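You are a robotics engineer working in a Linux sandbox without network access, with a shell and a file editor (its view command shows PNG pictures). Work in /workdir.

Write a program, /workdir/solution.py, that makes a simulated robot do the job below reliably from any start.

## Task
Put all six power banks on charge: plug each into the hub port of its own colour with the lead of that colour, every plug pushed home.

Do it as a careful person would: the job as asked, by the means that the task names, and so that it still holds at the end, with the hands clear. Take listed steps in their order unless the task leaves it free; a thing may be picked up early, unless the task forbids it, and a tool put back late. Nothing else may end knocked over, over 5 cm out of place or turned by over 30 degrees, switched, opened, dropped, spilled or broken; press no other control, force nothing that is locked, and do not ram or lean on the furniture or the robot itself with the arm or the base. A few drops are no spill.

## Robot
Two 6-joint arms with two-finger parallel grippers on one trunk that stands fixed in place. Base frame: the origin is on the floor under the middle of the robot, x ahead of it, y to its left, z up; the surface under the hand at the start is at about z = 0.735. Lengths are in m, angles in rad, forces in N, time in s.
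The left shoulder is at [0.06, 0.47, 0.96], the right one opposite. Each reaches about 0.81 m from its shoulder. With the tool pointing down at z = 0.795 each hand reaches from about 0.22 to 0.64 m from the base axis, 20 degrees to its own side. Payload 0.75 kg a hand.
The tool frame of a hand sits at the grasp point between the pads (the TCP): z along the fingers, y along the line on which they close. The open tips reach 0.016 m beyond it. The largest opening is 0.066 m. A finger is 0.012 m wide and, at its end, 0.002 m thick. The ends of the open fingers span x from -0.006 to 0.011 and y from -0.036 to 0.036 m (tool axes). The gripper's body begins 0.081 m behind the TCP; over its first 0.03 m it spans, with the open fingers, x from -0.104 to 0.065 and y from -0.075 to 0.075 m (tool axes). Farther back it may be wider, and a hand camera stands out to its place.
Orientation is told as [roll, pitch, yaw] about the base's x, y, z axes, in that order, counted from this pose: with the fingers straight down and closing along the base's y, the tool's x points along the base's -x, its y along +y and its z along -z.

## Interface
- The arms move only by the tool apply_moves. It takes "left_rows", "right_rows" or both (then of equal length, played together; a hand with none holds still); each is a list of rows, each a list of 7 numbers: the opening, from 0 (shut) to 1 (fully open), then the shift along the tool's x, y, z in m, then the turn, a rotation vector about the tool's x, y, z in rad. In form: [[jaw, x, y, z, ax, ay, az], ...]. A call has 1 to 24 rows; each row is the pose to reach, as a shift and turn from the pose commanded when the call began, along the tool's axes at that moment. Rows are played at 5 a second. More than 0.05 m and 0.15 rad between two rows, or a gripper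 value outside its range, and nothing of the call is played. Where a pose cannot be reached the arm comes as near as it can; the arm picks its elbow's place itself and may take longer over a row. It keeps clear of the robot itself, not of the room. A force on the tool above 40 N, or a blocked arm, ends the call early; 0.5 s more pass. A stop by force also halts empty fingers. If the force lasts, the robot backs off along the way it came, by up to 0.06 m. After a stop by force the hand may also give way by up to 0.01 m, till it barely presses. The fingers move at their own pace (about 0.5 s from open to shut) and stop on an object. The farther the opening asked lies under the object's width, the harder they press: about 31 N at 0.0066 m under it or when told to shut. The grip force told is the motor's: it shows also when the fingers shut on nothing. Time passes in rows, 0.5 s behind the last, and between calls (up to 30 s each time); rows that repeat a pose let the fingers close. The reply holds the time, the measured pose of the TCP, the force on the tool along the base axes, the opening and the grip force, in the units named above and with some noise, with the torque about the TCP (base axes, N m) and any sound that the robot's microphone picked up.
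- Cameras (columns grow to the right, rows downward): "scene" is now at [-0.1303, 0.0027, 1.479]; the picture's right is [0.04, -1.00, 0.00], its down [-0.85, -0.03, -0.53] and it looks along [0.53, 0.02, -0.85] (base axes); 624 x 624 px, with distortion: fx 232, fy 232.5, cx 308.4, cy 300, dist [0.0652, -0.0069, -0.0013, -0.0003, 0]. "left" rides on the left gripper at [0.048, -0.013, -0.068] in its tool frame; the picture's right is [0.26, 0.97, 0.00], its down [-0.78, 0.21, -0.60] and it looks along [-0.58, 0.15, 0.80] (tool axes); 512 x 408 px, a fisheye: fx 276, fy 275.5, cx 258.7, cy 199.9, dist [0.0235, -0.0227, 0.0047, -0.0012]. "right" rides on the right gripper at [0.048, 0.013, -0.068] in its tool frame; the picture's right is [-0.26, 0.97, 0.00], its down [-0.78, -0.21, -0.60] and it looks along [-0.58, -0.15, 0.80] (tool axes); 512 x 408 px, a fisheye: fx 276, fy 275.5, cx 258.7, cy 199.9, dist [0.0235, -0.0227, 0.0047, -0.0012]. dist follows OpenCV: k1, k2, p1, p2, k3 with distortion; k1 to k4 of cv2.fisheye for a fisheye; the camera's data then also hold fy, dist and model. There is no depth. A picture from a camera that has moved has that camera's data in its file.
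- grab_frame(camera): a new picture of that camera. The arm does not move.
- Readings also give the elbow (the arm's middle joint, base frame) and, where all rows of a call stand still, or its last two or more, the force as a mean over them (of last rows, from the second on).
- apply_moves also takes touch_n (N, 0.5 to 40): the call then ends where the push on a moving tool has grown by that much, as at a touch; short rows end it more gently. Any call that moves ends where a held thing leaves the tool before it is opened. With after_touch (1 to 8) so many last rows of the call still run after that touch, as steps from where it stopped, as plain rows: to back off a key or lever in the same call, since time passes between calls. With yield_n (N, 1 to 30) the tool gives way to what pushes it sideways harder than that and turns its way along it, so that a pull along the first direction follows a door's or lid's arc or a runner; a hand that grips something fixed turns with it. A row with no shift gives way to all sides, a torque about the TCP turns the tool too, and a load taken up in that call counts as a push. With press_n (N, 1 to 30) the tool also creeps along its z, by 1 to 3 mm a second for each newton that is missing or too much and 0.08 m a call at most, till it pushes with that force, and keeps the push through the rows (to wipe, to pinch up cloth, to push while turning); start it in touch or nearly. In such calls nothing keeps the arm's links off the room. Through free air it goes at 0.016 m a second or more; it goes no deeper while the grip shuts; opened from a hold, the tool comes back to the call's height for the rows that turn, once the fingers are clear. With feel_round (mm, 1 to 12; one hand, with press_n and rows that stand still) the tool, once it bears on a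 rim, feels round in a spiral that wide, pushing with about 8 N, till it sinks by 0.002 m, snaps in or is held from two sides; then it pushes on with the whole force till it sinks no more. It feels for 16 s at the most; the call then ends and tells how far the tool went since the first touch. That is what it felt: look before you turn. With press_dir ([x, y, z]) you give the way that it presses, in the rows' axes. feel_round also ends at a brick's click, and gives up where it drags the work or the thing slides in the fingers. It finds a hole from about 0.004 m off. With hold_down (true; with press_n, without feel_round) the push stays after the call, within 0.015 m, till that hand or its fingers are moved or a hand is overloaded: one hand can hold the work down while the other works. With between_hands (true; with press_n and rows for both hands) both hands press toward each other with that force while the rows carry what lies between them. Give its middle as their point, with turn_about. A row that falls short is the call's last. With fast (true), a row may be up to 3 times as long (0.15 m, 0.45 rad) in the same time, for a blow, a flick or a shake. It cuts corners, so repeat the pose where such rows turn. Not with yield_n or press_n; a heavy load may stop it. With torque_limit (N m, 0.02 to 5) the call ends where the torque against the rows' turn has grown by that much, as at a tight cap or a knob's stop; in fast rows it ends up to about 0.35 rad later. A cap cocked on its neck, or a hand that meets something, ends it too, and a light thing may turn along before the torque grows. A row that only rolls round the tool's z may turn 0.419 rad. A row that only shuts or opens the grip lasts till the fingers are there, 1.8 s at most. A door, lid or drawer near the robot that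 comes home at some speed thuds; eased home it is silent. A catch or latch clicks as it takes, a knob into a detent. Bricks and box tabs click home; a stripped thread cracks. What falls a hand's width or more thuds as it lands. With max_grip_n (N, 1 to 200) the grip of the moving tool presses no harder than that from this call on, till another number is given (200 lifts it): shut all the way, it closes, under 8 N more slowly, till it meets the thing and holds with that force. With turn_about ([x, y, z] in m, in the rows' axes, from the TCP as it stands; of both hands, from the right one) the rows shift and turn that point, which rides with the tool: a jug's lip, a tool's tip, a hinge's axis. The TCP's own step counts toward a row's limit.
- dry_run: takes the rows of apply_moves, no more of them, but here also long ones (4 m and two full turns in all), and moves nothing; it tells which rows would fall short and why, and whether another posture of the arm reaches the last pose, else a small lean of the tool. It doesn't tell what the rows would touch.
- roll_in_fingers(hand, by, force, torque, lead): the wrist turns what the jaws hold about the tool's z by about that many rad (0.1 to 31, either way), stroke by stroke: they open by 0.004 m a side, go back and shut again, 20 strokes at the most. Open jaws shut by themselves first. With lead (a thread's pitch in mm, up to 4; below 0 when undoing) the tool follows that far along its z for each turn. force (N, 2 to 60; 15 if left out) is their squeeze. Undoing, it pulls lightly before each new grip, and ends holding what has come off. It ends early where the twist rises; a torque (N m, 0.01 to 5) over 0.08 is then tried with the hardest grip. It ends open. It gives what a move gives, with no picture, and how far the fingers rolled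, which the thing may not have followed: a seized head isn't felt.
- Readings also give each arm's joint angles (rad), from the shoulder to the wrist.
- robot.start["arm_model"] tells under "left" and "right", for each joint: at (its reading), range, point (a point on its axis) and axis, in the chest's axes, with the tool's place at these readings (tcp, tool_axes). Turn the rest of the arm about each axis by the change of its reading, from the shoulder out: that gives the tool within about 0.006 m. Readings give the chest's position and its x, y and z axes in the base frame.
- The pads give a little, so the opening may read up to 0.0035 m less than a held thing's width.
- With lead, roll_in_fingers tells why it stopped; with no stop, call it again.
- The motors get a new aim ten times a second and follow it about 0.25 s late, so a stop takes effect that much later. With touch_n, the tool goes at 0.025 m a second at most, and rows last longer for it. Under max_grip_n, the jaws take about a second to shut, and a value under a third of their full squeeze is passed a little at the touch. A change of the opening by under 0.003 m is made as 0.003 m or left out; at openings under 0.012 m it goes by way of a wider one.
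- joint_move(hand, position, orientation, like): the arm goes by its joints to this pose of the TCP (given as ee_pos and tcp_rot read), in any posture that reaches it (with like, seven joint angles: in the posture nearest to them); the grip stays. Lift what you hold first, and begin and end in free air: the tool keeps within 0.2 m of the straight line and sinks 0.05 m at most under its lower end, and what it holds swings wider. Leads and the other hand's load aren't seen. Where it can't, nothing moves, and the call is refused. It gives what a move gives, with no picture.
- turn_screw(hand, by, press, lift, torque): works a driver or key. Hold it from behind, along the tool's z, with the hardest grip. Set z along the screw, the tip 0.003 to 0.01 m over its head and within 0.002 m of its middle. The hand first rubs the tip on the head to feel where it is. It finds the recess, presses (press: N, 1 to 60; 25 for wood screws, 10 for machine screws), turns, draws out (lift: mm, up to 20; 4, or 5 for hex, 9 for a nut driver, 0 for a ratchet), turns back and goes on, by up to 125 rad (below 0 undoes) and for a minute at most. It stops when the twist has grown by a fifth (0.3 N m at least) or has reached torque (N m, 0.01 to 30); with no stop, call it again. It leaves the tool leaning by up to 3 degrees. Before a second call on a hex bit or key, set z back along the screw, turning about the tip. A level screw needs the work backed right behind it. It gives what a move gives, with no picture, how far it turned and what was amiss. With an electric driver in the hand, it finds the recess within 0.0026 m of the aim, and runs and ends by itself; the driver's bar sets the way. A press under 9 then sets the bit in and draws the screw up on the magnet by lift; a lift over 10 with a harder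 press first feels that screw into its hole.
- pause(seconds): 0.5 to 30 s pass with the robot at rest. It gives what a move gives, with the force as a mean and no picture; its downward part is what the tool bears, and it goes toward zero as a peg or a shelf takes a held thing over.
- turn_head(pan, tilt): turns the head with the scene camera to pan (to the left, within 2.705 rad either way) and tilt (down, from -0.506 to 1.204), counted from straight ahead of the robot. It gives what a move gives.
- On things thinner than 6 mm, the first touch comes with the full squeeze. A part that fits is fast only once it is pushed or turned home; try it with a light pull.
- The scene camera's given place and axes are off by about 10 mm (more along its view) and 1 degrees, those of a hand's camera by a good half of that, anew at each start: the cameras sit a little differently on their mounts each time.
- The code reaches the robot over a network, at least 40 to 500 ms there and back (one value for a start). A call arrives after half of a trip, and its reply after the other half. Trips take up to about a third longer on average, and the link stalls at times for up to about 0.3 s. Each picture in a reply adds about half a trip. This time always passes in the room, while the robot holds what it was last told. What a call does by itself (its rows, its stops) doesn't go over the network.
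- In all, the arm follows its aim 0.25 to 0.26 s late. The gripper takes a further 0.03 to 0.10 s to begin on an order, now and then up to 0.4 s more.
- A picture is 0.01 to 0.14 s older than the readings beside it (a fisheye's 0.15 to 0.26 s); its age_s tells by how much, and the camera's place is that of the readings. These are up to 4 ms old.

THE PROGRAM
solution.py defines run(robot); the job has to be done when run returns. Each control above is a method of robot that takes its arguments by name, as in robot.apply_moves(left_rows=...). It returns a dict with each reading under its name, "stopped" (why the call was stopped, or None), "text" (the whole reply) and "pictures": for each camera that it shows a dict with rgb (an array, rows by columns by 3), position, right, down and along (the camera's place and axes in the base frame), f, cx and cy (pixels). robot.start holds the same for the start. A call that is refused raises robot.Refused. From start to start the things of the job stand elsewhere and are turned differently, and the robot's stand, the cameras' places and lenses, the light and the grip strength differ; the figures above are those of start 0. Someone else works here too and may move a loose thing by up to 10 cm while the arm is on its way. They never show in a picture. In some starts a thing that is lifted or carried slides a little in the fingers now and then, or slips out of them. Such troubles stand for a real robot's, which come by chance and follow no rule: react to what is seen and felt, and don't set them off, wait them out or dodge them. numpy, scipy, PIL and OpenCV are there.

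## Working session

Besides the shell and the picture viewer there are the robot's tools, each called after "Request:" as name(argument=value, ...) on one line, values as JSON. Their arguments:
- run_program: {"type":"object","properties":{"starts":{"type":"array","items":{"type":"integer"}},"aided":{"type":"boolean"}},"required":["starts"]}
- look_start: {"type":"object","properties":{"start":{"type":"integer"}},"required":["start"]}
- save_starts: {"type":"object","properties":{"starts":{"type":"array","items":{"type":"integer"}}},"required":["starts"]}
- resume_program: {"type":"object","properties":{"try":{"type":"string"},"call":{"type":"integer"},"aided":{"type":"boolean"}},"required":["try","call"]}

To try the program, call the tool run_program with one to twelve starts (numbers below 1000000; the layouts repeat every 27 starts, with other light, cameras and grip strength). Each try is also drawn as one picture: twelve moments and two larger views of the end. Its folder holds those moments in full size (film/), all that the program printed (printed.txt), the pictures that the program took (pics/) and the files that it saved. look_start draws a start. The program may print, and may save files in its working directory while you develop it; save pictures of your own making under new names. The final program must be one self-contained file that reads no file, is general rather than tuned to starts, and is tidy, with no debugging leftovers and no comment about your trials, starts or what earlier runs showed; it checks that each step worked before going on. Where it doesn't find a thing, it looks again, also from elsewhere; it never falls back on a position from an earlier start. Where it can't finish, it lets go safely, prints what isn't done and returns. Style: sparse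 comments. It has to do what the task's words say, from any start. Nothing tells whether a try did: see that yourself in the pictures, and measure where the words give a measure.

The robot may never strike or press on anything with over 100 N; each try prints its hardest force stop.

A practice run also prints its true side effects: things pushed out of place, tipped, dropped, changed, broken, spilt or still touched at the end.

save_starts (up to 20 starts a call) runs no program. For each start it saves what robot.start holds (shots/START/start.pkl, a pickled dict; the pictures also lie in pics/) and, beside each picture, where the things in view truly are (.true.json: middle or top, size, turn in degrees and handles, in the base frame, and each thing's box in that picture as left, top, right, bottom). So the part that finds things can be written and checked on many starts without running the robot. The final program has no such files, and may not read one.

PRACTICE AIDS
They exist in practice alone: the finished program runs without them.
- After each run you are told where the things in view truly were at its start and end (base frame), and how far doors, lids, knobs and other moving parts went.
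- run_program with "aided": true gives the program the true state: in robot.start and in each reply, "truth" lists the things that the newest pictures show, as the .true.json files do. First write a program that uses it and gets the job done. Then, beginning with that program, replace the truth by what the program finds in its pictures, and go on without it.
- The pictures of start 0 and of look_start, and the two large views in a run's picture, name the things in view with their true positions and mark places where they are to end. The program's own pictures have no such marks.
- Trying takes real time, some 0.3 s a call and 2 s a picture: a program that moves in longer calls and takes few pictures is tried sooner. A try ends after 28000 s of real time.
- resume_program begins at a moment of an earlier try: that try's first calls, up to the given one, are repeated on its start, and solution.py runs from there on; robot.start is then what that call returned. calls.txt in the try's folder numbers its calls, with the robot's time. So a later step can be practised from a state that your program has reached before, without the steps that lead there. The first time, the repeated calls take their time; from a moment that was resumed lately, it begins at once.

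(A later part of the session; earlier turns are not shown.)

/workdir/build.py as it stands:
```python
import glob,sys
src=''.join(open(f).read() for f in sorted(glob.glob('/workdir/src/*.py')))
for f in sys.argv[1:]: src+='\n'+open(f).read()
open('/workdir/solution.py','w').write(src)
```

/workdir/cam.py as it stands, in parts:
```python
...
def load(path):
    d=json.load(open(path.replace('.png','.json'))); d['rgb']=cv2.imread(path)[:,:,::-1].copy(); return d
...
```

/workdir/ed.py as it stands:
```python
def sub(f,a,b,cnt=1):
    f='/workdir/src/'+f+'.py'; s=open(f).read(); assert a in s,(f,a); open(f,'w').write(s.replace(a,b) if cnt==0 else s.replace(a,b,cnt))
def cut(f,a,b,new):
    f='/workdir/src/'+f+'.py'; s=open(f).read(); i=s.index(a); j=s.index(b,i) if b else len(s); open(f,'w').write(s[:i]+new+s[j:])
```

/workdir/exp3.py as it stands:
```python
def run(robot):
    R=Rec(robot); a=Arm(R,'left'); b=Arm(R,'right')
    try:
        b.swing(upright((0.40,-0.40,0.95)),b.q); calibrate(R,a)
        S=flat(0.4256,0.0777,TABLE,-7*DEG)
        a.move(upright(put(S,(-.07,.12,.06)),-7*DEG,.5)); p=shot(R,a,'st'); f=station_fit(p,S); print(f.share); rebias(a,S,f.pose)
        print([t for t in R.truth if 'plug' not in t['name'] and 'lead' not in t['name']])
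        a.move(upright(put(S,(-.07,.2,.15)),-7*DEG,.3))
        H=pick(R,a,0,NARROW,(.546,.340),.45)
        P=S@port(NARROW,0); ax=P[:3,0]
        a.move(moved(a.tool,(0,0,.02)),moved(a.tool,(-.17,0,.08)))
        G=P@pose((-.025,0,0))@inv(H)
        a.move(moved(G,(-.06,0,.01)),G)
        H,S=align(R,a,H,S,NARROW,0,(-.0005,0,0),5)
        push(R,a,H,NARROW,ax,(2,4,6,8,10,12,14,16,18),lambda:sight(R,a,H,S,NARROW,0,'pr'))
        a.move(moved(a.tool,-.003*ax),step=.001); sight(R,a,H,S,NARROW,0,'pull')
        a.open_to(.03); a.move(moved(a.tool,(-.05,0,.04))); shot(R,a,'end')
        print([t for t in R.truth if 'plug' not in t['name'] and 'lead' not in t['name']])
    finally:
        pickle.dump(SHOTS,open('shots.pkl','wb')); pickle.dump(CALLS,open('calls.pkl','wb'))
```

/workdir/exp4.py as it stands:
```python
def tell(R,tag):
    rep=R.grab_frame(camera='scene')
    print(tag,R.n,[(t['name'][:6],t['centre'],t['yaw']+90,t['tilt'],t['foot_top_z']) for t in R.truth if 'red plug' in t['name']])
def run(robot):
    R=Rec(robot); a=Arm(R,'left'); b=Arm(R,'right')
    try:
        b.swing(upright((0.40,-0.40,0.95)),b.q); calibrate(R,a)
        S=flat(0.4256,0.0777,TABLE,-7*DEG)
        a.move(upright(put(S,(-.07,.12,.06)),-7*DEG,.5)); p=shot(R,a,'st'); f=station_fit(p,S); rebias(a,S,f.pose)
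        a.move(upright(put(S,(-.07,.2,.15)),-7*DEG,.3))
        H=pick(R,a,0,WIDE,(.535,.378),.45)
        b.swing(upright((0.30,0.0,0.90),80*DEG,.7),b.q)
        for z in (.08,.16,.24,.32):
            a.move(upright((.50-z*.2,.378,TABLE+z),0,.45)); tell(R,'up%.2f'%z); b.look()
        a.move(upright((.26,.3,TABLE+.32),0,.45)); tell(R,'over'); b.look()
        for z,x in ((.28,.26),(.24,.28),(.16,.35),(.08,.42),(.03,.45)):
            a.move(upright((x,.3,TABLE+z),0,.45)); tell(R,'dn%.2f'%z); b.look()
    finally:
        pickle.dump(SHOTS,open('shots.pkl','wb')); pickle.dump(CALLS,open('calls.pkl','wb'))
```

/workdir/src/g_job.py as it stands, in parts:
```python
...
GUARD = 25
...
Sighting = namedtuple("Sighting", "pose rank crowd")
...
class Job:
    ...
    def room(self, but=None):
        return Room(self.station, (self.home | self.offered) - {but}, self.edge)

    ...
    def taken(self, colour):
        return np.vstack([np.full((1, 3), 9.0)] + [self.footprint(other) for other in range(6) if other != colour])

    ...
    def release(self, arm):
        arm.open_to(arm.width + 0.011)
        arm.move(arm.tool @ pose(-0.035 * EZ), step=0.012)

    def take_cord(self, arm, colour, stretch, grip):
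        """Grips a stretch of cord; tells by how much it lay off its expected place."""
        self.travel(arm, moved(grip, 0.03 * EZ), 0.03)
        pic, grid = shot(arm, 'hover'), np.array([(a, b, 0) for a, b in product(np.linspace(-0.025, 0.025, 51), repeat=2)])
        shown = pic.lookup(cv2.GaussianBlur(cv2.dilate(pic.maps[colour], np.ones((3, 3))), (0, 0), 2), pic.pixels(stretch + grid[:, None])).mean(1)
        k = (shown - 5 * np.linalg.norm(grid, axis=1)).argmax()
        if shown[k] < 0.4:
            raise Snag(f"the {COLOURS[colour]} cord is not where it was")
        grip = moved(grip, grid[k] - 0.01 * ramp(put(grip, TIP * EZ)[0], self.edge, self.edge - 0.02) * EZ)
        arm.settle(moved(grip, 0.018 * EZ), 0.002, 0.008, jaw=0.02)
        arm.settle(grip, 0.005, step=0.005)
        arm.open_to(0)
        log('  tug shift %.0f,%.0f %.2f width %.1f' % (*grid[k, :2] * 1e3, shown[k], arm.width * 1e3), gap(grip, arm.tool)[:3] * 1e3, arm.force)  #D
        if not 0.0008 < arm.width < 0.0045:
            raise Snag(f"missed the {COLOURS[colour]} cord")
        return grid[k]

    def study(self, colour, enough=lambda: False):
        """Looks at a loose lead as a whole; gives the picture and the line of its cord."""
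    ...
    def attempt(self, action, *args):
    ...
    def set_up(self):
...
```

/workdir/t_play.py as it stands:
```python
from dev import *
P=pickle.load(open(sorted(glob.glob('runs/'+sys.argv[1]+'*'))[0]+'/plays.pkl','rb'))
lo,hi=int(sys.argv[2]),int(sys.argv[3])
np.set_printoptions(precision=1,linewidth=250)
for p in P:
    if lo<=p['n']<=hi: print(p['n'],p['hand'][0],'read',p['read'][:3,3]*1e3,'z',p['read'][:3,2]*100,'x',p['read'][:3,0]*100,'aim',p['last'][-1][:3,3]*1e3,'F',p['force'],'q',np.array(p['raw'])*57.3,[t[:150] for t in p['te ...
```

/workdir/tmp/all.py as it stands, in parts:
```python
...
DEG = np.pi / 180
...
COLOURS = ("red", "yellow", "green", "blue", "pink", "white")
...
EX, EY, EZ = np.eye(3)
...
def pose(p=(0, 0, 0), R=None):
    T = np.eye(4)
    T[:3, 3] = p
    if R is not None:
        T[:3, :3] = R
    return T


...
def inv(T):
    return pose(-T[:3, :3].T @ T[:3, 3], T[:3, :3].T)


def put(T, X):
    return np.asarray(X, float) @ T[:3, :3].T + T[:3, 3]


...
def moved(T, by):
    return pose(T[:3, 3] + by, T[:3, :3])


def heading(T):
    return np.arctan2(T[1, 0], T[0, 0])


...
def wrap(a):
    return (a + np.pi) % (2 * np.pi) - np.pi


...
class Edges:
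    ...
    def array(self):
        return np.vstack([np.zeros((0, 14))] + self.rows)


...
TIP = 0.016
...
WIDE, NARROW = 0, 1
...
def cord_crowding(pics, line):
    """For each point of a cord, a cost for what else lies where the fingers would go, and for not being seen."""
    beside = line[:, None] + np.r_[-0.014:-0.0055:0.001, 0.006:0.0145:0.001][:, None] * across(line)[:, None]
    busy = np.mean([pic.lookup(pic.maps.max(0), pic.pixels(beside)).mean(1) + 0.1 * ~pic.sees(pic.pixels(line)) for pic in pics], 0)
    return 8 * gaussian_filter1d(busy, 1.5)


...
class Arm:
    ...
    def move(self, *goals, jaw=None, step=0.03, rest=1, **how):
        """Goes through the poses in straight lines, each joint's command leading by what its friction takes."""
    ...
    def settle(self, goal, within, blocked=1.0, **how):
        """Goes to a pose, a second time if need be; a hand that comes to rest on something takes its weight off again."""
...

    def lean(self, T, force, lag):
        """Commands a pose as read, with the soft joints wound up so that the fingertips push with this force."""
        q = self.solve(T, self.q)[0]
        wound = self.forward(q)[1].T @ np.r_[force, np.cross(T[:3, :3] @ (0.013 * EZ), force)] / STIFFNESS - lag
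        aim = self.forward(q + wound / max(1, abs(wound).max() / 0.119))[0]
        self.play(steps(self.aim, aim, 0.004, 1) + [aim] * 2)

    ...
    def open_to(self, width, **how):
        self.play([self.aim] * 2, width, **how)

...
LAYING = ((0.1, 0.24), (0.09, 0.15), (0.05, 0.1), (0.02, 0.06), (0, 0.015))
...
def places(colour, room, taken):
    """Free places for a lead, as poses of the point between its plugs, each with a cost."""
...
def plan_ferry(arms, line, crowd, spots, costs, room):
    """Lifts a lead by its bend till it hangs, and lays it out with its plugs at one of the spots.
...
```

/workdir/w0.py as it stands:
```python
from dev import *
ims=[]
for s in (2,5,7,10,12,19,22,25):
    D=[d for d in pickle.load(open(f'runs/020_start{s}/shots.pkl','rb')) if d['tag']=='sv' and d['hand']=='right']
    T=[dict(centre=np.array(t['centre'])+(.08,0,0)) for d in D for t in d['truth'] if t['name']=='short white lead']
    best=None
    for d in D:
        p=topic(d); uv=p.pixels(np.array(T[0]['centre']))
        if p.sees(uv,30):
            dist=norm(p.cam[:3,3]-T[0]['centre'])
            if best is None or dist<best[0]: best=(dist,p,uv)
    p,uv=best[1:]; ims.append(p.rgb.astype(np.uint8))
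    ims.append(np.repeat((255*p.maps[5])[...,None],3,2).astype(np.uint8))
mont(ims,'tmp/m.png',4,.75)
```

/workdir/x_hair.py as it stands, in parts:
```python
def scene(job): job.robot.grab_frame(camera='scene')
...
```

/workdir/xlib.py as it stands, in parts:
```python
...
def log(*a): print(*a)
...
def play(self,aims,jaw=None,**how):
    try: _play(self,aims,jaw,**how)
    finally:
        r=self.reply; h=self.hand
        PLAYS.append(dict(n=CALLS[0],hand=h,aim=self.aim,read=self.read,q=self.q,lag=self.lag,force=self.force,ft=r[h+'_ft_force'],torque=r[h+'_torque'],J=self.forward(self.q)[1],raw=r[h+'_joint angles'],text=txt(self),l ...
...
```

View /workdir/tmp/a.png

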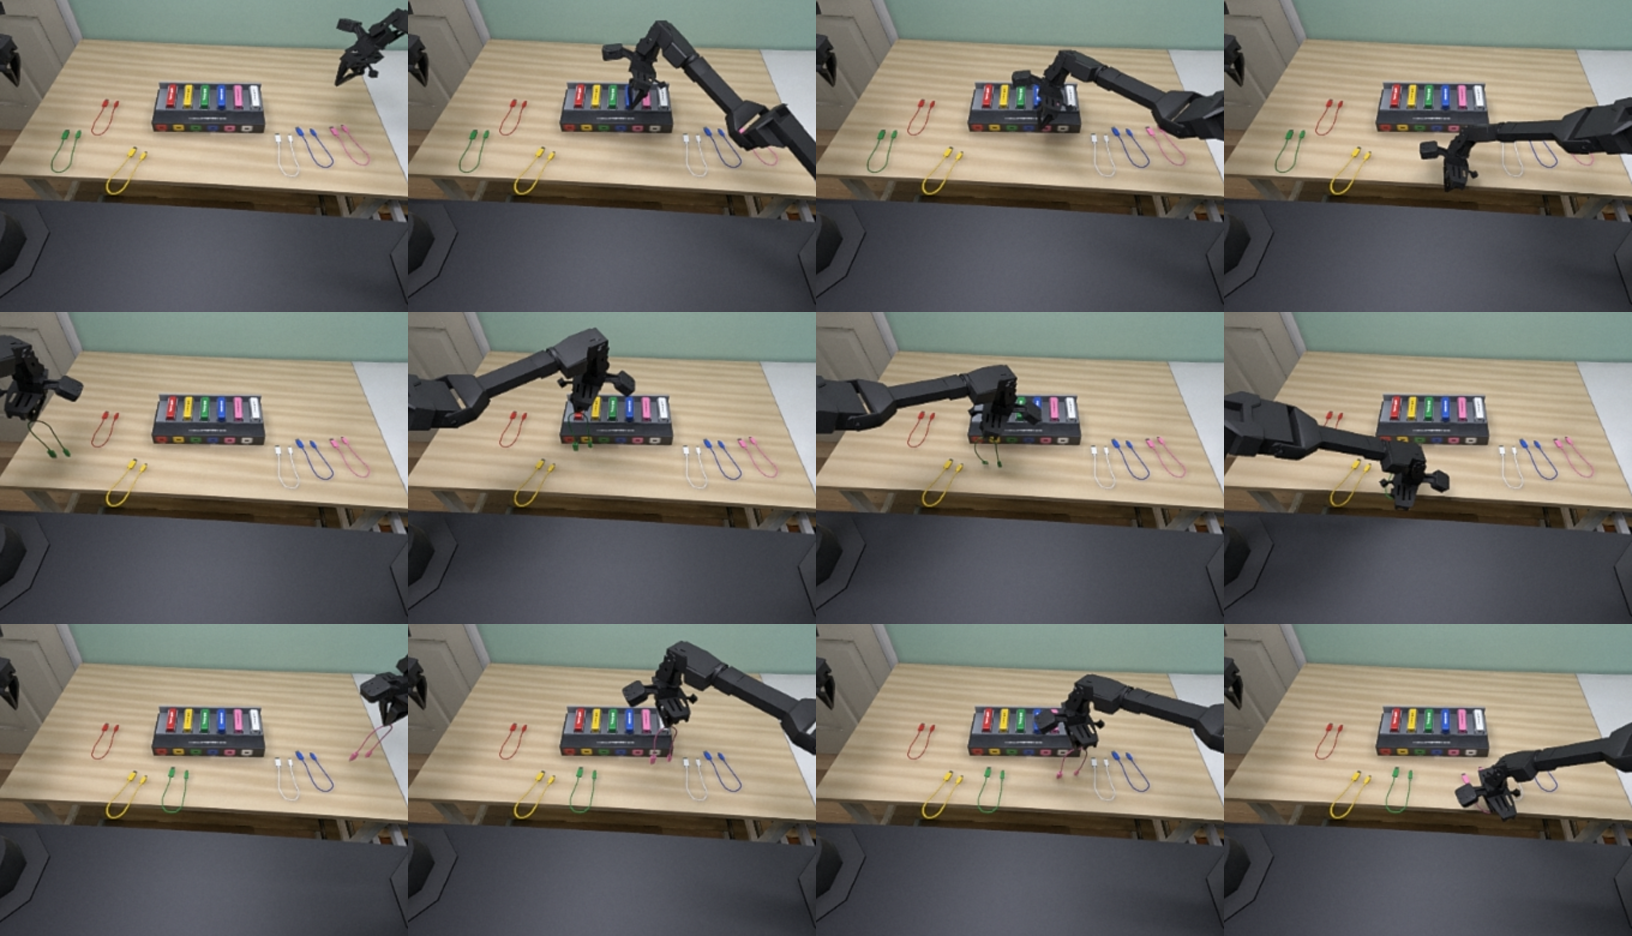

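```bash
cd /workdir; sed -i "s/\[t\[:150\] for t in p\['text'\]\]/'lag',p['lag']*1e3/; s/'x',p\['read'\]\[:3,0\]\*100,//" t_play.py; python3 t_play.py 030_start26 513 520; echo; python3 t_play.py 030_start26 146 152; echo; python3 t_play.py 030_start8 421 428; echo; python3 t_play.py 030_start7 215 222; grep -a -E 'tug shift' runs/030_start[478]/printed.txt | cut -d: -f2 | cut -c1-100
```

```text
513 r read [ 385.4 -416.4  781.3] z [   0.5   -2.5 -100. ] aim [ 383.  -421.5  777.2] F [ 1.2 -0.6  3.4] q [ 10.3  19.    0.  125.2  -2.7  35.7 -87. ] lag [  3.6  -8.1  -8.9  30.4  10.  -24.9]
515 r read [ 384.8 -415.   767.3] z [   0.4   -2.8 -100. ] aim [ 384.9 -418.9  764.5] F [-2.4 -0.8  3.7] q [ 10.6  21.4   0.  125.3  -3.   33.4 -85.8] lag [  1.8  -8.8   0.2  29.4   4.  -20.3]
516 r read [ 384.6 -415.2  766.4] z [   0.2   -2.8 -100. ] aim [ 386.4 -418.7  764.6] F [-6.2 -1.4  3.6] q [ 10.6  21.6   0.  125.2  -3.   33.4 -85.8] lag [  1.7  -7.7   3.6  29.3   4.  -20.5]
517 r read [ 386.9 -413.6  751.8] z [   0.6   -2.5 -100. ] aim [ 387.9 -418.4  747.2] F [-4.4 -0.4 12.4] q [ 10.7  24.3   0.  124.9  -3.1  30.8 -85.4] lag [  4.5 -14.9   1.3  34.9  12.7 -24.3]
518 r read [ 388.7 -410.9  756.8] z [   1.3   -0.8 -100. ] aim [ 392.9 -414.   761.3] F [ 1.   1.2 -6.9] q [ 10.6  23.4   0.  124.9  -1.2  31.1 -87.2] lag [  1.9  12.6   1.   31.    2.4 -28.3]
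519 r read [ 388.2 -410.6  757. ] z [   1.    -0.8 -100. ] aim [ 392.9 -414.   761.3] F [ 0.2  0.2 -7.6] q [ 10.6  23.4   0.  124.8  -1.   31.3 -87.4] lag [  2.1  12.4   0.2  34.3   6.2 -31.1]
520 r read [ 388.3 -410.5  757.2] z [   0.9   -0.4 -100. ] aim [ 392.9 -414.   761.3] F [-2.  -0.2  0.4] q [ 10.5  23.3   0.  124.8  -0.7  31.3 -87.8] lag [  0.3  12.1  -0.2  40.6   7.2 -38.1]

146 l read [281.5 241.3 780.6] z [   2.     1.2 -100. ] aim [279.6 244.1 776.1] F [ 1.7 -1.5  3.3] q [ 46.7  17.7   0.  128.   -2.3  34.  142.7] lag [ -1.6 -12.9  -2.1   8.7  -0.6  -5.7]
148 l read [282.1 250.7 758.5] z [   1.7    1.5 -100. ] aim [281.7 255.2 753.8] F [ 2.1 -1.9  3.8] q [ 45.4  21.    0.  129.3  -2.4  29.6 141.8] lag [  5.8 -12.5  -5.5  12.2   8.   -7.8]
149 l read [281.8 251.3 757.9] z [   1.7    1.5 -100. ] aim [281.6 256.2 753.4] F [ 2.  -2.7  4.1] q [ 45.4  21.1   0.  129.4  -2.5  29.4 141.7] lag [  7.2 -12.4  -4.5  11.2   4.7  -9.4]
150 l read [282.1 250.4 745.5] z [   1.5    1.5 -100. ] aim [286.3 252.2 737.2] F [-13.8  10.9  31.4] q [ 45.4  23.5   0.  129.1  -2.5  27.4 142.1] lag [  9.5 -29.2   6.1  17.1  25.7 -10.4]
151 l read [281.2 250.3 745.5] z [   1.3    1.8 -100. ] aim [289.4 249.5 751.4] F [-3.4 -1.2 -9.5] q [ 45.6  23.5   0.  129.   -2.6  27.7 142. ] lag [ 11.9  16.5   4.8  16.9   2.7 -12. ]
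152 l read [285.3 250.  748.1] z [   2.     1.4 -100. ] aim [289.4 249.5 751.4] F [-0.8 -0.4 -3.3] q [ 45.2  23.1   0.  128.8  -2.9  27.8 142.1] lag [ 4.8 10.1  0.3 11.7  4.7 -9.7]

421 r read [ 403.7 -429.1  778.4] z [ -6.1   7.9 -99.5] aim [ 399.3 -432.7  774.2] F [2.6 0.1 3.7] q [   4.1   22.9    0.   119.     7.    41.5 -105.3] lag [  0.3  -4.2 -13.8  23.2  12.4 -13.3]
423 r read [ 391.7 -430.3  766.4] z [ -6.2   7.6 -99.5] aim [ 385.9 -436.2  761.9] F [3.5 0.5 3.4] q [   4.1   23.4    0.   121.8    7.3   38.3 -105.9] lag [  7.9  -4.6 -17.1  21.6  12.8  -7.4]
424 r read [ 388.9 -432.   764.8] z [ -6.5   7.5 -99.5] aim [ 384.3 -438.1  761.4] F [3.4 0.2 2.8] q [   3.8   23.4    0.   122.3    7.4   37.9 -106.2] lag [  8.9  -4.3 -11.6  22.6   6.3 -13.5]
425 r read [ 391.1 -431.9  752.2] z [ -6.1   8.4 -99.5] aim [ 392.8 -438.4  746.2] F [-12.5  -0.6  19.5] q [   3.6   25.7    0.   122.     8.5   35.8 -107.3] lag [  6.6 -17.2   2.2  34.2  21.7 -22.2]
426 r read [ 392.2 -430.4  755.8] z [ -5.7   9.9 -99.3] aim [ 397.2 -433.8  761.3] F [ 2.9  1.  -6.7] q [   3.3   25.2    0.   122.    10.    36.2 -108.3] lag [  1.8  16.6   1.6  25.3   5.5 -19.8]
427 r read [ 392.5 -430.4  756.1] z [ -5.5  10.  -99.3] aim [ 397.2 -433.8  761.3] F [ 3.2 -0.  -6.3] q [   3.3   25.1    0.   122.    10.    36.2 -108.3] lag [  1.7  15.5   1.8  25.6   4.8 -20. ]
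428 r read [ 393.3 -430.6  757. ] z [ -5.2  10.  -99.4] aim [ 397.2 -433.8  761.3] F [ 5.4 -0.  -6.2] q [   3.3   25.     0.   122.    10.    36.2 -108.3] lag [  1.   13.1   1.2  25.7   4.8 -20.4]

215 l read [241.4  52.2 777.3] z [-27.7  -8.1 -95.7] aim [238.6  54.7 773.4] F [ 0.5 -1.   3.8] q [  59.5   38.5    0.    90.6   19.5   56.7 -114.1] lag [  1.3  -6.2  -7.4 -10.9  -0.1   6. ]
217 l read [228.2  45.  761.4] z [-27.4  -8.1 -95.8] aim [222.6  48.3 756.9] F [ 1.8 -3.7  3.1] q [  61.4   40.3    0.    90.8   20.1   54.1 -113.3] lag [ -2.1  -3.1 -17.3 -17.4   7.1   4.4]
218 l read [226.   47.  760.4] z [-28.   -8.  -95.7] aim [223.7  45.4 768.1] F [  5.  -11.4  -6.1] q [  61.4   40.2    0.    91.4   20.5   54.  -113.4] lag [ -3.3  22.8 -13.4 -10.4   4.6   4. ]
219 l read [227.3  45.1 744.1] z [-27.6  -8.6 -95.7] aim [224.3  43.2 742.5] F [-4.3  8.7  3.9] q [  61.4   42.4    0.    90.9   21.    52.  -114.2] lag [ -4.6  -4.7   0.8 -11.5   3.8   6.8]
220 l read [227.3  44.8 743.9] z [-27.6  -8.6 -95.7] aim [224.3  43.2 742.5] F [-4.   7.7  3.9] q [  61.4   42.5    0.    90.9   21.    52.  -114.2] lag [ -4.3  -3.7  -0.3 -11.4   3.7   6.9]
221 l read [227.4  44.7 744. ] z [-27.6  -8.6 -95.7] aim [224.3  43.2 742.5] F [-1.6  2.2  0.5] q [  61.4   42.5    0.    90.8   21.    52.  -114.2] lag [ -4.4  -3.5  -1.2 -11.5   4.4   7.1]
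222 l read [237.3  47.  772.2] z [-26.9  -8.1 -96. ] aim [238.1  43.3 783.4] F [-1.1  0.3 -6.2] q [  60.4   39.3    0.    90.1   19.2   55.8 -113.2] lag [  1.1  25.8  -4.9 -11.3   2.    4.3]
[48]  tug shift -7,-2 0.94 width 1.4 [-2.9  2.4  0.9] [ 5.9 -3.5 -0.7]
[64]  tug shift -6,1 0.87 width 1.9 [ 2.6 -0.9 14. ] [ 1.2 -1.4 -1.8]
[84]  tug shift -9,0 0.97 width 1.4 [ 5.2 -0.2 14.5] [ 0.6 -0.8 -1.2]
[118]  tug shift -7,-2 0.98 width 1.7 [-0.4 -2.2 10.1] [-2.   3.3 -1. ]
[162]  tug shift -1,2 0.99 width 1.9 [ 1.  -0.7  3.9] [ 3.8 -4.5 -2. ]
[208]  tug shift 0,-1 0.98 width 1.9 [ 2.9 -1.4  5.8] [ 6.5 -7.5 -0.9]
[231]  tug shift -5,0 0.98 width 2.2 [ 0.7 -0.5  3.5] [-4.4  8.2 12.5]
[314]  tug shift -5,1 0.98 width 1.9 [-0.8  2.6  3.8] [ 6.2 -4.8 -0.7]
[366]  tug shift 0,0 0.88 width 0.0 [ 8.3 -0.1  4.8] [-3.1 -0.6 -1.3]
[53]  tug shift -3,-7 0.90 width 2.0 [ 1.9 -3.3  6.2] [ 7.4 -2.7 -1.2]
[69]  tug shift -4,5 0.83 width 1.8 [ 2.5 -1.1  1.9] [-5.1  4.2  5. ]
[86]  tug shift -4,1 0.69 width 0.9 [ 1.5  1.4 -0.4] [-2.9  5.5  3.9]
[190]  tug shift -1,-2 0.99 width 2.0 [-5.4 -1.6  1.5] [-4.2  3.7  7.7]
[216]  tug shift -17,-6 0.95 width 0.0 [2.2 0.4 0.4] [-4.   7.7  3.9]
[228]  tug shift -17,-13 0.69 width 0.0 [ 0.7  1.8 -0.4] [-4.3  7.8  3.3]
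[241]  tug shift -25,-9 0.74 width 0.0 [-0.2  2.7 -1.5] [ 1.3 -2.5  2.7]
[408]  tug shift -9,1 0.90 width 2.2 [2.4 1.5 7.1] [ 6.1  1.3 -1.6]
[424]  tug shift -12,14 0.96 width 1.5 [0.9 1.7 7.4] [ 1.3  1.1 -1.6]
[439]  tug shift -9,15 0.94 width 1.1 [1. 1. 5.] [-0.   0.5 -2.1]
[535]  tug shift -9,-3 0.84 width 2.6 [-0.1  1.4  3.9] [ 0.2  0.2 -2. ]
[844]  tug shift -7,4 0.96 width 1.3 [-1.5  0.1  9.4] [ 2.8  1.7 -1.9]
[43]  tug shift -1,-5 0.94 width 1.9 [ 1.2 -3.6  0.4] [-8.1  1.6  4.2]
[139]  tug shift -2,2 0.69 width 1.4 [ 3.2 -2.6 -0.4] [-2.1  1.8  2.7]
[237]  tug shift -2,-3 0.79 width 1.9 [ 2.9 -3.3  1. ] [-5.3 -1.3  4.5]
[327]  tug shift -4,-11 0.92 width 2.4 [-0.8  2.9  6.3] [ 7.8  2.8 -2.4]
[422]  tug shift -11,-3 0.99 width 0.0 [0.6 5.4 8.8] [ 3.2 -0.  -6.3]
[434]  tug shift -11,-3 0.99 width 2.2 [-1.7  4.8  5.4] [ 5.7  0.8 -2.4]
[451]  tug shift -3,12 0.99 width 2.2 [-2.2  0.7 10.6] [ 1.9  1.9 -1. ]
```

```bash
cd /workdir; cp -r src tmp/src_030; cat ed.py; cat > e1.py <<'E'
from ed import *
sub('d_arm','''    def lean(self, T, force, lag):''','''    def sink(self, depth):
        """Goes on down in small steps till the fingertips bear on something."""
        for _ in range(round(depth / 0.002)):
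            if self.force[2] > 8:
                return
            self.play([moved(self.aim, -0.002 * EZ)] * 2)

    def lean(self, T, force, lag):''')
cut('g_job','''        grip = moved(grip, grid[k] - 0.01''','''        log('  tug shift''','''        grip = moved(grip, grid[k])
        arm.settle(moved(grip, 0.018 * EZ), 0.002, 0.01, jaw=0.02)
        arm.move(moved(grip, 0.007 * EZ), step=0.005)
        arm.sink(0.018)
        arm.open_to(0.009)
        arm.sink(0.006)
        arm.open_to(0)
''')
E
python3 e1.py; sed -n '/def take_cord/,/return grid/p' src/g_job.py
cat > xferry.py <<'E'
PATHS=[((0.1, 0.24), (0.09, 0.15), (0.05, 0.1), (0.02, 0.06), (0, 0.015)),
       ((0.13, 0.24), (0.13, 0.16), (0.06, 0.125), (0.02, 0.075), (0, 0.015))]
def truth(job,arm,colour,F,tag,cam=None):
    r=job.robot.grab_frame(camera=cam or arm.hand); o=''
    for t in r['truth']:
        if 'plug' in t.get('name','') and COLOURS[colour] in t['name']:
            o+=' %s%s %.0f'%(t['name'][0],put(inv(F),t['centre'])*1e3,wrap((t['yaw']+90)*DEG-heading(F))/DEG)
    print('   T',tag,'tip',put(inv(F)@arm.tool,TIP*EZ)*1e3,o)
def ferry(self,colour,pic,line):
    global LAYING
    k=(colour+self.ferries[colour])%2; LAYING=PATHS[k]; self.ferries[colour]+=1
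    crowd=cord_crowding([pic],line); mid=max(len(line),50)//2
    crowd=crowd+9*(abs(np.arange(len(line))-mid)>1)
    plan=plan_ferry(self.arms,line,crowd,*places(colour,self.room(),self.taken(colour)),self.room())
    if plan is None or abs(plan[1]-mid)>1: return print('SKIP',COLOURS[colour])
    arm,i,way,spot=plan
    print('FERRY',COLOURS[colour],arm.hand,'path',k,(inv(self.station) @ spot)[:2, 3] * 1e3, '%.0f' % (heading(inv(self.station) @ spot) / DEG))
    self.take_cord(arm, colour, line[i - 8:i + 9], way[0])
    arm.move(moved(arm.tool, 0.1 * EZ), step=0.015, touch_n=GUARD)
    arm.move(*way[1:3], step=0.02, rest=3)
    truth(self,arm,colour,spot,'hang')
    arm.move(way[3],step=0.01); truth(self,arm,colour,spot,'touch')
    arm.move(way[4],step=0.01); truth(self,arm,colour,spot,'half')
    arm.move(*way[5:], step=0.01)
    self.release(arm)
    self.lines.pop(colour, None)
    for key, y in (((colour, WIDE), 0.025), ((colour, NARROW), -0.025)):
        self.seen[key], self.guess[key] = Sighting(spot @ pose(y * EY), 0, 0), put(spot, y * EY)[:2]
    self.study(colour); truth(self,arm,colour,spot,'end',SHOTS[-1]['hand'])
def work(self):
    self.set_up()
    for colour in (0,1,2,3,0,1):
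        self.attempt(lambda: ferry(self,colour,*self.study(colour)))
Job.work=work
E
python3 - <<'E'
import json,glob
print(json.load(open(glob.glob('/workdir/shots/0/pics/*scene.true.json')[0]))[:2] if glob.glob('/workdir/shots/0/pics/*scene.true.json') else glob.glob('/workdir/shots/0/*'))
E
python3 build.py xlib.py xferry.py; python3 lint.py
```

```text
def sub(f,a,b,cnt=1):
    f='/workdir/src/'+f+'.py'; s=open(f).read(); assert a in s,(f,a); open(f,'w').write(s.replace(a,b) if cnt==0 else s.replace(a,b,cnt))
def cut(f,a,b,new):
    f='/workdir/src/'+f+'.py'; s=open(f).read(); i=s.index(a); j=s.index(b,i) if b else len(s); open(f,'w').write(s[:i]+new+s[j:])
    def take_cord(self, arm, colour, stretch, grip):
        """Grips a stretch of cord; tells by how much it lay off its expected place."""
        self.travel(arm, moved(grip, 0.03 * EZ), 0.03)
        pic, grid = shot(arm, 'hover'), np.array([(a, b, 0) for a, b in product(np.linspace(-0.025, 0.025, 51), repeat=2)])
        shown = pic.lookup(cv2.GaussianBlur(cv2.dilate(pic.maps[colour], np.ones((3, 3))), (0, 0), 2), pic.pixels(stretch + grid[:, None])).mean(1)
        k = (shown - 5 * np.linalg.norm(grid, axis=1)).argmax()
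        if shown[k] < 0.4:
            raise Snag(f"the {COLOURS[colour]} cord is not where it was")
        grip = moved(grip, grid[k])
        arm.settle(moved(grip, 0.018 * EZ), 0.002, 0.01, jaw=0.02)
        arm.move(moved(grip, 0.007 * EZ), step=0.005)
        arm.sink(0.018)
        arm.open_to(0.009)
        arm.sink(0.006)
        arm.open_to(0)
        log('  tug shift %.0f,%.0f %.2f width %.1f' % (*grid[k, :2] * 1e3, shown[k], arm.width * 1e3), gap(grip, arm.tool)[:3] * 1e3, arm.force)  #D
        if not 0.0008 < arm.width < 0.0045:
            raise Snag(f"missed the {COLOURS[colour]} cord")
        return grid[k]
undefined {}
unused ['rays', 'run', 'MM']
set only ['used', 'x']
no attr []Traceback (most recent call last):
  File "<stdin>", line 2, in <module>
KeyError: slice(None, 2, None)
```

```bash
cd /workdir; python3 - <<'E'
import json,glob
d=json.load(open(glob.glob('/workdir/shots/0/pics/*scene.true.json')[0])); print(d.keys()); print(str(d)[:700])
E
grep -l "truth" *.py tmp/*.py 2>/dev/null | head; grep -h "\['truth'\]\|\"truth\"" x*.py | head -5
```

```text
dict_keys(['time_s', 'things'])
{'time_s': 0.0, 'things': [{'name': 'short red lead', 'centre': [0.46, 0.337, 0.737], 'corners': [[0.408, 0.341, 0.737], [0.417, 0.309, 0.737], [0.528, 0.335, 0.739], [0.514, 0.373, 0.739]], 'top_z': 0.739, 'box': [219, 258, 234, 283]}, {'name': 'wide red plug', 'centre': [0.535, 0.378, 0.739], 'size': [0.016, 0.008, 0.045], 'yaw': -75.0, 'tilt': 90, 'foot_top_z': [0.735, 0.743], 'box': [218, 252, 222, 260]}, {'name': 'narrow red plug', 'centre': [0.546, 0.34, 0.739], 'size': [0.012, 0.008, 0.038], 'yaw': -75.0, 'tilt': 90, 'foot_top_z': [0.735, 0.743], 'box': [229, 251, 232, 258]}, {'name': 'short yellow lead', 'centre': [0.275, 0.21, 0.737], 'corners': [[0.225,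 0.21, 0.737], [0.235, 0.179,
an4.py
an6.py
exp3.py
exp4.py
solution.py
w0.py
xferry.py
    for t in r['truth']:
```

```bash
cd /workdir; grep -h "truth" exp3.py exp4.py w0.py | head -5 | cut -c1-200; sed -i "s/for t in r\['truth'\]:/for t in (r['truth']['things'] if isinstance(r['truth'],dict) else r['truth']):/; s/o+=' %s%s %.0f'%(t\['name'\]\[0\],put(inv(F),t\['centre'\])\*1e3,wrap((t\['yaw'\]+90)\*DEG-heading(F))\/DEG)/o+=' %s%s y%.0f t%s'%(t['name'][0],np.rint(put(inv(F),t['centre'])*1e3),wrap((t.get('yaw',0)+90)*DEG-heading(F))\/DEG,t.get('tilt'))/" xferry.py; python3 build.py xlib.py xferry.py; grep -n "o+=" xferry.py
```

```text
        print([t for t in R.truth if 'plug' not in t['name'] and 'lead' not in t['name']])
        print([t for t in R.truth if 'plug' not in t['name'] and 'lead' not in t['name']])
    print(tag,R.n,[(t['name'][:6],t['centre'],t['yaw']+90,t['tilt'],t['foot_top_z']) for t in R.truth if 'red plug' in t['name']])
    T=[dict(centre=np.array(t['centre'])+(.08,0,0)) for d in D for t in d['truth'] if t['name']=='short white lead']
7:            o+=' %s%s y%.0f t%s'%(t['name'][0],np.rint(put(inv(F),t['centre'])*1e3),wrap((t.get('yaw',0)+90)*DEG-heading(F))/DEG,t.get('tilt'))
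```

Request:
run_program(starts=[8,20], aided=true)

```text
start 8: the program ran to its end; ended at 329 s after 194 calls; force stops 1, the hardest at 43 N; side effects: none; picture: runs/031_start8/film.png
truly, at the start (base frame, m): short red lead middle [0.506, 0.41, 0.737]; wide red plug middle [0.59, 0.427, 0.739], turned -92.0 degrees; narrow red plug middle [0.589, 0.387, 0.739], turned -92.0 degrees; short yellow lead middle [0.301, 0.288, 0.737]; wide yellow plug middle [0.386, 0.28, 0.739], turned -109.0 degrees; narrow yellow plug middle [0.374, 0.242, 0.739], turned -109.0 degrees; short green lead middle [0.36, 0.484, 0.737]; wide green plug middle [0.442, 0.51, 0.739], turned -86.0 degrees; narrow green plug middle [0.445, 0.47, 0.739], turned -86.0 degrees; short blue lead middle [0.418, -0.318, 0.737]; wide blue plug middle [0.487, -0.268, 0.739], turned -68.0 degrees; narrow blue plug middle [0.503, -0.304, 0.739], turned -68.0 degrees; short pink lead middle [0.441, -0.422, 0.737]; wide pink plug middle [0.512, -0.374, 0.739], turned -70.0 degrees; narrow pink plug middle [0.526, -0.412, 0.739], turned -70.0 degrees; short white lead middle [0.388, -0.208, 0.737]
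truly, at the end (base frame, m): short red lead middle [0.322, 0.162, 0.739]; wide red plug middle [0.401, 0.194, 0.74], turned -95.0 degrees; narrow red plug middle [0.408, 0.121, 0.74], turned -99.0 degrees; short yellow lead middle [0.335, 0.042, 0.738]; wide yellow plug middle [0.417, 0.076, 0.739], turned -86.0 degrees; narrow yellow plug middle [0.417, 0.004, 0.739], turned -98.0 degrees; short green lead middle [0.357, 0.484, 0.737]; wide green plug middle [0.437, 0.51, 0.739], turned -87.0 degrees; narrow green plug middle [0.443, 0.47, 0.739], turned -87.0 degrees; short blue lead middle [0.333, -0.071, 0.737]; wide blue plug middle [0.413, -0.043, 0.739], turned -91.0 degrees; narrow blue plug middle [0.419, -0.098, 0.739], turned -92.0 degrees; short pink lead middle [0.441, -0.422, 0.737]; wide pink plug middle [0.512, -0.374, 0.739], turned -70.0 degrees; narrow pink plug middle [0.526, -0.412, 0.739], turned -70.0 degrees; short white lead middle [0.388, -0.208, 0.737]
0.93 [ 433.5 -104.9] -5
  line yellow 54 True
   T end tip [-85.8   1.5 153.7]  w[-16.  32.   4.] y2 t89 n[-19. -40.   4.] y-10 t90
                                                                                                                                                                                                                                                                                                                                                                                                                                                                                                                                                                                                                                                                                                                                                                                                                                                                                                                                                                                                                                                                                                                                                                                                                                                                                                                    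                                                                                                                                                                                                                                                                                                                                                                                                                                                                                                                                                                                                                                                                                                                                                                                                                                                                                                                                                                                                                                                                        
RESULT 0 home; tries 0 missing rW rN yW yN gW gN bW bN pW pN wW wN

start 20: the program ran to its end; ended at 349 s after 184 calls; force stops 0; side effects: none; picture: runs/031_start20/film.png
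truly, at the start (base frame, m): short red lead middle [0.47, 0.295, 0.737]; wide red plug middle [0.533, 0.352, 0.739], turned -61.0 degrees; narrow red plug middle [0.553, 0.318, 0.739], turned -61.0 degrees; short yellow lead middle [0.297, 0.266, 0.737]; wide yellow plug middle [0.372, 0.308, 0.739], turned -75.0 degrees; narrow yellow plug middle [0.384, 0.269, 0.739], turned -75.0 degrees; short green lead middle [0.473, 0.466, 0.737]; wide green plug middle [0.557, 0.448, 0.739], turned -116.0 degrees; narrow green plug middle [0.54, 0.412, 0.739], turned -116.0 degrees; short blue lead middle [0.511, -0.216, 0.737]; wide blue plug middle [0.59, -0.249, 0.739], turned -127.0 degrees; narrow blue plug middle [0.567, -0.282, 0.739], turned -127.0 degrees; short pink lead middle [0.373, -0.347, 0.737]; wide pink plug middle [0.458, -0.351, 0.739], turned -107.0 degrees; narrow pink plug middle [0.447, -0.39, 0.739], turned -107.0 degrees; short white lead middle [0.352, -0.196, 0.737]
truly, at the end (base frame, m): short red lead middle [0.319, 0.178, 0.738]; wide red plug middle [0.391, 0.234, 0.739], turned -70.0 degrees; narrow red plug middle [0.405, 0.177, 0.739], turned -70.0 degrees; short yellow lead middle [0.309, 0.065, 0.739]; wide yellow plug middle [0.379, 0.107, 0.74], turned -80.0 degrees; narrow yellow plug middle [0.403, 0.053, 0.739], turned -85.0 degrees; short green lead middle [0.261, -0.054, 0.738]; wide green plug middle [0.335, -0.021, 0.742], turned -84.0 degrees; narrow green plug middle [0.35, -0.08, 0.739], turned -96.0 degrees; short blue lead middle [0.44, -0.238, 0.738]; wide blue plug middle [0.527, -0.236, 0.739], turned -105.0 degrees; narrow blue plug middle [0.515, -0.28, 0.739], turned -100.0 degrees; short pink lead middle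 [0.373, -0.347, 0.737]; wide pink plug middle [0.458, -0.351, 0.739], turned -107.0 degrees; narrow pink plug middle [0.447, -0.39, 0.739], turned -107.0 degrees; short white lead middle [0.348, -0.197, 0.737]
g 0.99 [372.  -82.8] -5
  line yellow 54 True
   T end tip [-84.3   4.1 153. ]  w[-21.  31.   5.] y-1 t86 n[ -8. -27.   4.] y-6 t90
                                                                                                                                                                                                                                                                                                                                                                                                                                                                                                                                                                                                                                                                                                                                                                                                                                                                                                                                                                                                                                                                                                                                                                                                                                                                                                                                                                                                                                                                                                                                                                                                                                                                                                                                                                                                                                                                                                                                                                                                                                                                                                                                         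                                                                                                                                                                                                                                                   
RESULT 0 home; tries 0 missing rW rN yW yN gW gN bW bN pW pN wW wN
```

```bash
cd /workdir; for s in 8 20; do grep -a -E 'FERRY|   T |again|SKIP|tug shift|SHORT' runs/031_start$s/printed.txt | sed -E 's/^(\[[0-9]+\])*//; s/\.( |\])/\1/g; s/  +/ /g' | cut -c1-170; done
```

```text
FERRY red left path 0 [-50 129] -0
 tug shift -1,-1 0.81 width 1.7 [-4.3 -2.5 0.1] [-6.5 1.4 16 ]
 T hang tip [-49.9 -0.5 240.8] w[-54 17 107] y-5 t4 n[-58 -39 115] y-2 t7
 T touch tip [-60.5 -1.1 150.1] w[-55 26 23] y-4 t2 n[-60 -34 23] y-1 t3
 T half tip [-99.4 2.7 98.7] w[-43 25 20] y6 t27 n[-52 -36 18] y-4 t26
 T end tip [-85.9 -0.9 153.4] w[-13 27 5] y2 t87 n[-22 -45 4] y-8 t88
FERRY yellow left path 1 [-50 8] -0
 tug shift -2,2 0.73 width 0.5 [ -4.1 1.6 -16.9] [-1.5 1.8 3.9]
missed the yellow cord; trying again
FERRY green left path 0 [-50 -48] -0
 SHORT ['stops so far: 1, the hardest at 43 N', 'stopped in row 1 (left hand): the force on the tool passed its limit at 43 N (the readings are from after the stop); the 
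the left hand was stopped; trying again
FERRY blue right path 1 [ -50 -104] -0
 tug shift -8,-2 0.97 width 2.2 [5.5 2.4 4.9] [-5.8 -1.5 10.1]
 T hang tip [-21.4 -3.3 234.4] w[-26 15 90] y11 t2 n[-15 -32 90] y12 t4
 T touch tip [-19.2 -0.5 157.9] w[-29 22 23] y11 t10 n[-18 -31 19] y13 t11
 T half tip [-89.6 -2.5 118.7] w[-44 21 11] y1 t66 n[-30 -33 9] y7 t66
 T end tip [-83.3 1.7 154 ] w[-24 25 4] y-3 t90 n[-21 -30 4] y-4 t90
FERRY red left path 1 [-50 129] -0
 tug shift -2,2 0.96 width 0.7 [ -3.1 1.8 -18.5] [-1.9 2.5 3.4]
missed the red cord; trying again
FERRY yellow left path 0 [-50 8] -0
 tug shift -2,0 0.72 width 1.7 [ 1.5 -2.2 -14.4] [-3.4 3.1 4.7]
 T hang tip [-51.5 0.7 236.3] w[-49 21 106] y1 t1 n[-48 -34 125] y5 t3
 T touch tip [-59.5 2.4 148.2] w[-53 26 22] y3 t0 n[-51 -35 37] y7 t4
 T half tip [-101 1.2 97.6] w[-42 27 20] y3 t27 n[-46 -35 19] y9 t16
 T end tip [-85.8 1.5 153.7] w[-16 32 4] y2 t89 n[-19 -40 4] y-10 t90
FERRY red left path 0 [-50 129] 17
 tug shift -4,9 0.90 width 1.9 [-6.1 -1.2 3.1] [-6.1 1.8 15.6]
 T hang tip [-49.3 -0.8 240.8] w[-37 30 114] y-13 t6 n[-48 -22 102] y-11 t2
 T touch tip [-60.6 2.3 147.9] w[-48 32 22] y-13 t0 n[-62 -32 19] y-11 t16
 T half tip [-100.5 2.7 97.9] w[-41 30 22] y-11 t19 n[-52 -34 17] y-24 t33
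 T end tip [-85 2.9 154.8] w[-19 37 4] y9 t89 n[-18 -21 4] y10 t88
FERRY yellow left path 1 [-50 8] 17
 tug shift -7,7 0.88 width 2.6 [-0 1.1 5.4] [-0.1 2.5 10.8]
 T hang tip [-20.7 0.4 232.2] w[-12 -2 93] y6 t7 n[-10 -47 103] y5 t11
 T touch tip [-19.1 1.1 157.2] w[-25 9 22] y5 t4 n[-20 -30 23] y2 t3
 T half tip [-89.9 2.7 118.8] w[-44 9 10] y2 t66 n[-38 -29 11] y3 t56
 T end tip [-84.8 7 152.5] w[-16 6 4] y-4 t90 n[-15 -31 4] y3 t90
FERRY green left path 0 [ -65 -123] -0
 tug shift -3,-2 0.93 width 1.9 [-1.4 -1.1 3.4] [-12.2 0.7 15 ]
 T hang tip [-50.3 0.5 233.2] w[-51 25 90] y-5 t4 n[-54 -25 112] y-3 t2
 T touch tip [-59.7 1.5 149.6] w[-46 22 22] y-1 t22 n[-59 -31 29] y-3 t5
 T half tip [-96.5 2.8 97.9] w[-42 18 19] y-0 t33 n[-49 -33 18] y-3 t18
 T end tip [-132.7 -6 154.5] w[-45 22 7] y12 t76 n[-24 -35 4] y-0 t89
FERRY blue right path 1 [ 115 -299] -0
 tug shift 1,1 0.93 width 1.9 [-4.6 4.5 1.4] [-2.8 -1.1 12.7]
 T hang tip [-19.6 -0.9 238 ] w[-23 9 97] y6 t2 n[-26 -33 108] y3 t5
 T touch tip [-21.6 0.2 157.4] w[-23 7 22] y6 t1 n[-20 -36 28] y3 t4
 T half tip [-90 1.7 124.3] w[-42 6 13] y3 t59 n[-40 -37 14] y6 t44
 T end tip [-83.9 -1 154.8] w[-12 4 4] y-9 t90 n[-20 -41 4] y-4 t90
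FERRY red left path 1 [-50 129] -0
 tug shift -5,8 0.86 width 0.0 [ 4.6 -2.6 5.9] [-5.1 6.1 11.2]
missed the red cord; trying again
FERRY yellow left path 0 [-50 8] 17
 tug shift -4,1 0.98 width 2.2 [0.5 4.2 3.1] [-2.1 4.1 6 ]
 T hang tip [-49.4 2.1 238 ] w[-48 27 102] y12 t3 n[-47 -24 109] y-4 t3
 T touch tip [-59.7 0.5 149.1] w[-46 29 22] y12 t17 n[-49 -27 19] y-4 t2
 T half tip [-98.7 1.9 97.9] w[-43 30 20] y12 t29 n[-40 -28 17] y-4 t30
 T end tip [-84.3 4.1 153 ] w[-21 31 5] y-1 t86 n[ -8 -27 4] y-6 t90
```

```bash
cd /workdir; grep -a -B4 -E 'SHORT' runs/031_start8/printed.txt | cut -c1-200; grep -a -B4 'missed the red' runs/031_start20/printed.txt | cut -c1-200; python3 - <<'E'
import pickle,numpy as np
np.set_printoptions(precision=1,linewidth=250,suppress=True)
P=pickle.load(open('runs/031_start8/plays.pkl','rb'))
k=[i for i,p in enumerate(P) if any('stopped in' in t for t in p['text'])][0]
for p in P[k-8:k+2]: print(p['n'],p['hand'][0],'read',p['read'][:3,3]*1e3,'z',p['read'][:3,2]*100,'aim',p['last'][-1][:3,3]*1e3,'F',p['force'],'q',np.array(p['raw'])*57.3)
E
```

```text
   saw narrow green plug 0.98 [453.7 472.8] 5
  line green 55 True
  ferry cost 0.41 left 0 7 [-50. -48.   0.] [ 0.  0. -0.] [ 0.4  4.7 13.3] [-12.8  13.9  84.7]
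FERRY green left path 0 [-50. -48.] -0
[92]   SHORT ['stops so far: 1, the hardest at 43 N', 'stopped in row 1 (left hand): the force on the tool passed its limit at 43 N (the readings are from after the stop); the commanded pose is now th
  line red 56 True
  ferry cost 0.36 left 0 7 [-50. 129.   0.] [ 0.  0. -0.] [ 4.7 -0.3 13.3] [13.8 12.9 85.4]
FERRY red left path 1 [-50. 129.] -0
[146]  tug shift -5,8 0.86 width 0.0 [ 4.6 -2.6  5.9] [-5.1  6.1 11.2]
missed the red cord; trying again
94 l read [302.  480.6 768.3] z [  0.5 -28.3 -95.9] aim [297.3 485.2 766.8] F [ 0.5 -0.8  3.5] q [-15.6  14.4   0.  142.5  31.9  31.4  42.4]
95 l read [304.3 481.8 758.2] z [  1.1 -28.1 -96. ] aim [305.4 488.4 757.6] F [-4.3 -1.8  4.1] q [-15.7  16.8   0.  142.2  34.1  29.3  40. ]
96 l read [304.2 482.  756.7] z [  1.1 -28.1 -96. ] aim [305.4 488.4 755.6] F [-5.3 -1.4  4.2] q [-15.7  17.2   0.  142.1  34.4  29.   39.6]
97 l read [304.2 482.  754.7] z [  1. -28. -96.] aim [305.4 488.4 753.6] F [-4.9 -1.   4.5] q [-15.7  17.6   0.  142.1  34.8  28.7  39.2]
98 l read [304.5 482.1 752.2] z [  1.2 -28.  -96. ] aim [305.4 488.4 751.6] F [-5.  -0.6  5.2] q [-15.7  18.2   0.  142.   35.4  28.2  38.6]
99 l read [304.6 482.1 751.1] z [  1.1 -28.1 -96. ] aim [305.4 488.4 749.6] F [-6.4 -2.2  7.3] q [-15.7  18.5   0.  142.   35.6  28.1  38.1]
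100 l read [305.1 482.2 750.9] z [  1.4 -28.3 -95.9] aim [305.4 488.4 747.6] F [-8.9  1.4 19.6] q [-15.9  18.6   0.  142.   36.1  28.   37.7]
101 l read [301.6 482.5 750.3] z [  0.6 -28.7 -95.8] aim [305.4 488.4 747.6] F [-10.4   3.4  25.6] q [-16.2  18.7   0.  142.3  36.   28.3  37.6]
102 l read [301.5 482.5 750.7] z [  0.8 -28.8 -95.7] aim [305.4 488.4 747.6] F [-11.1   4.1  27.5] q [-16.3  18.6   0.  142.4  36.2  28.3  37.9]
103 l read [301.1 482.5 750.8] z [  0.8 -29.  -95.7] aim [301.5 482.5 750.7] F [2.5 0.3 0.6] q [-16.4  18.5   0.  142.4  36.4  28.3  36.9]
```

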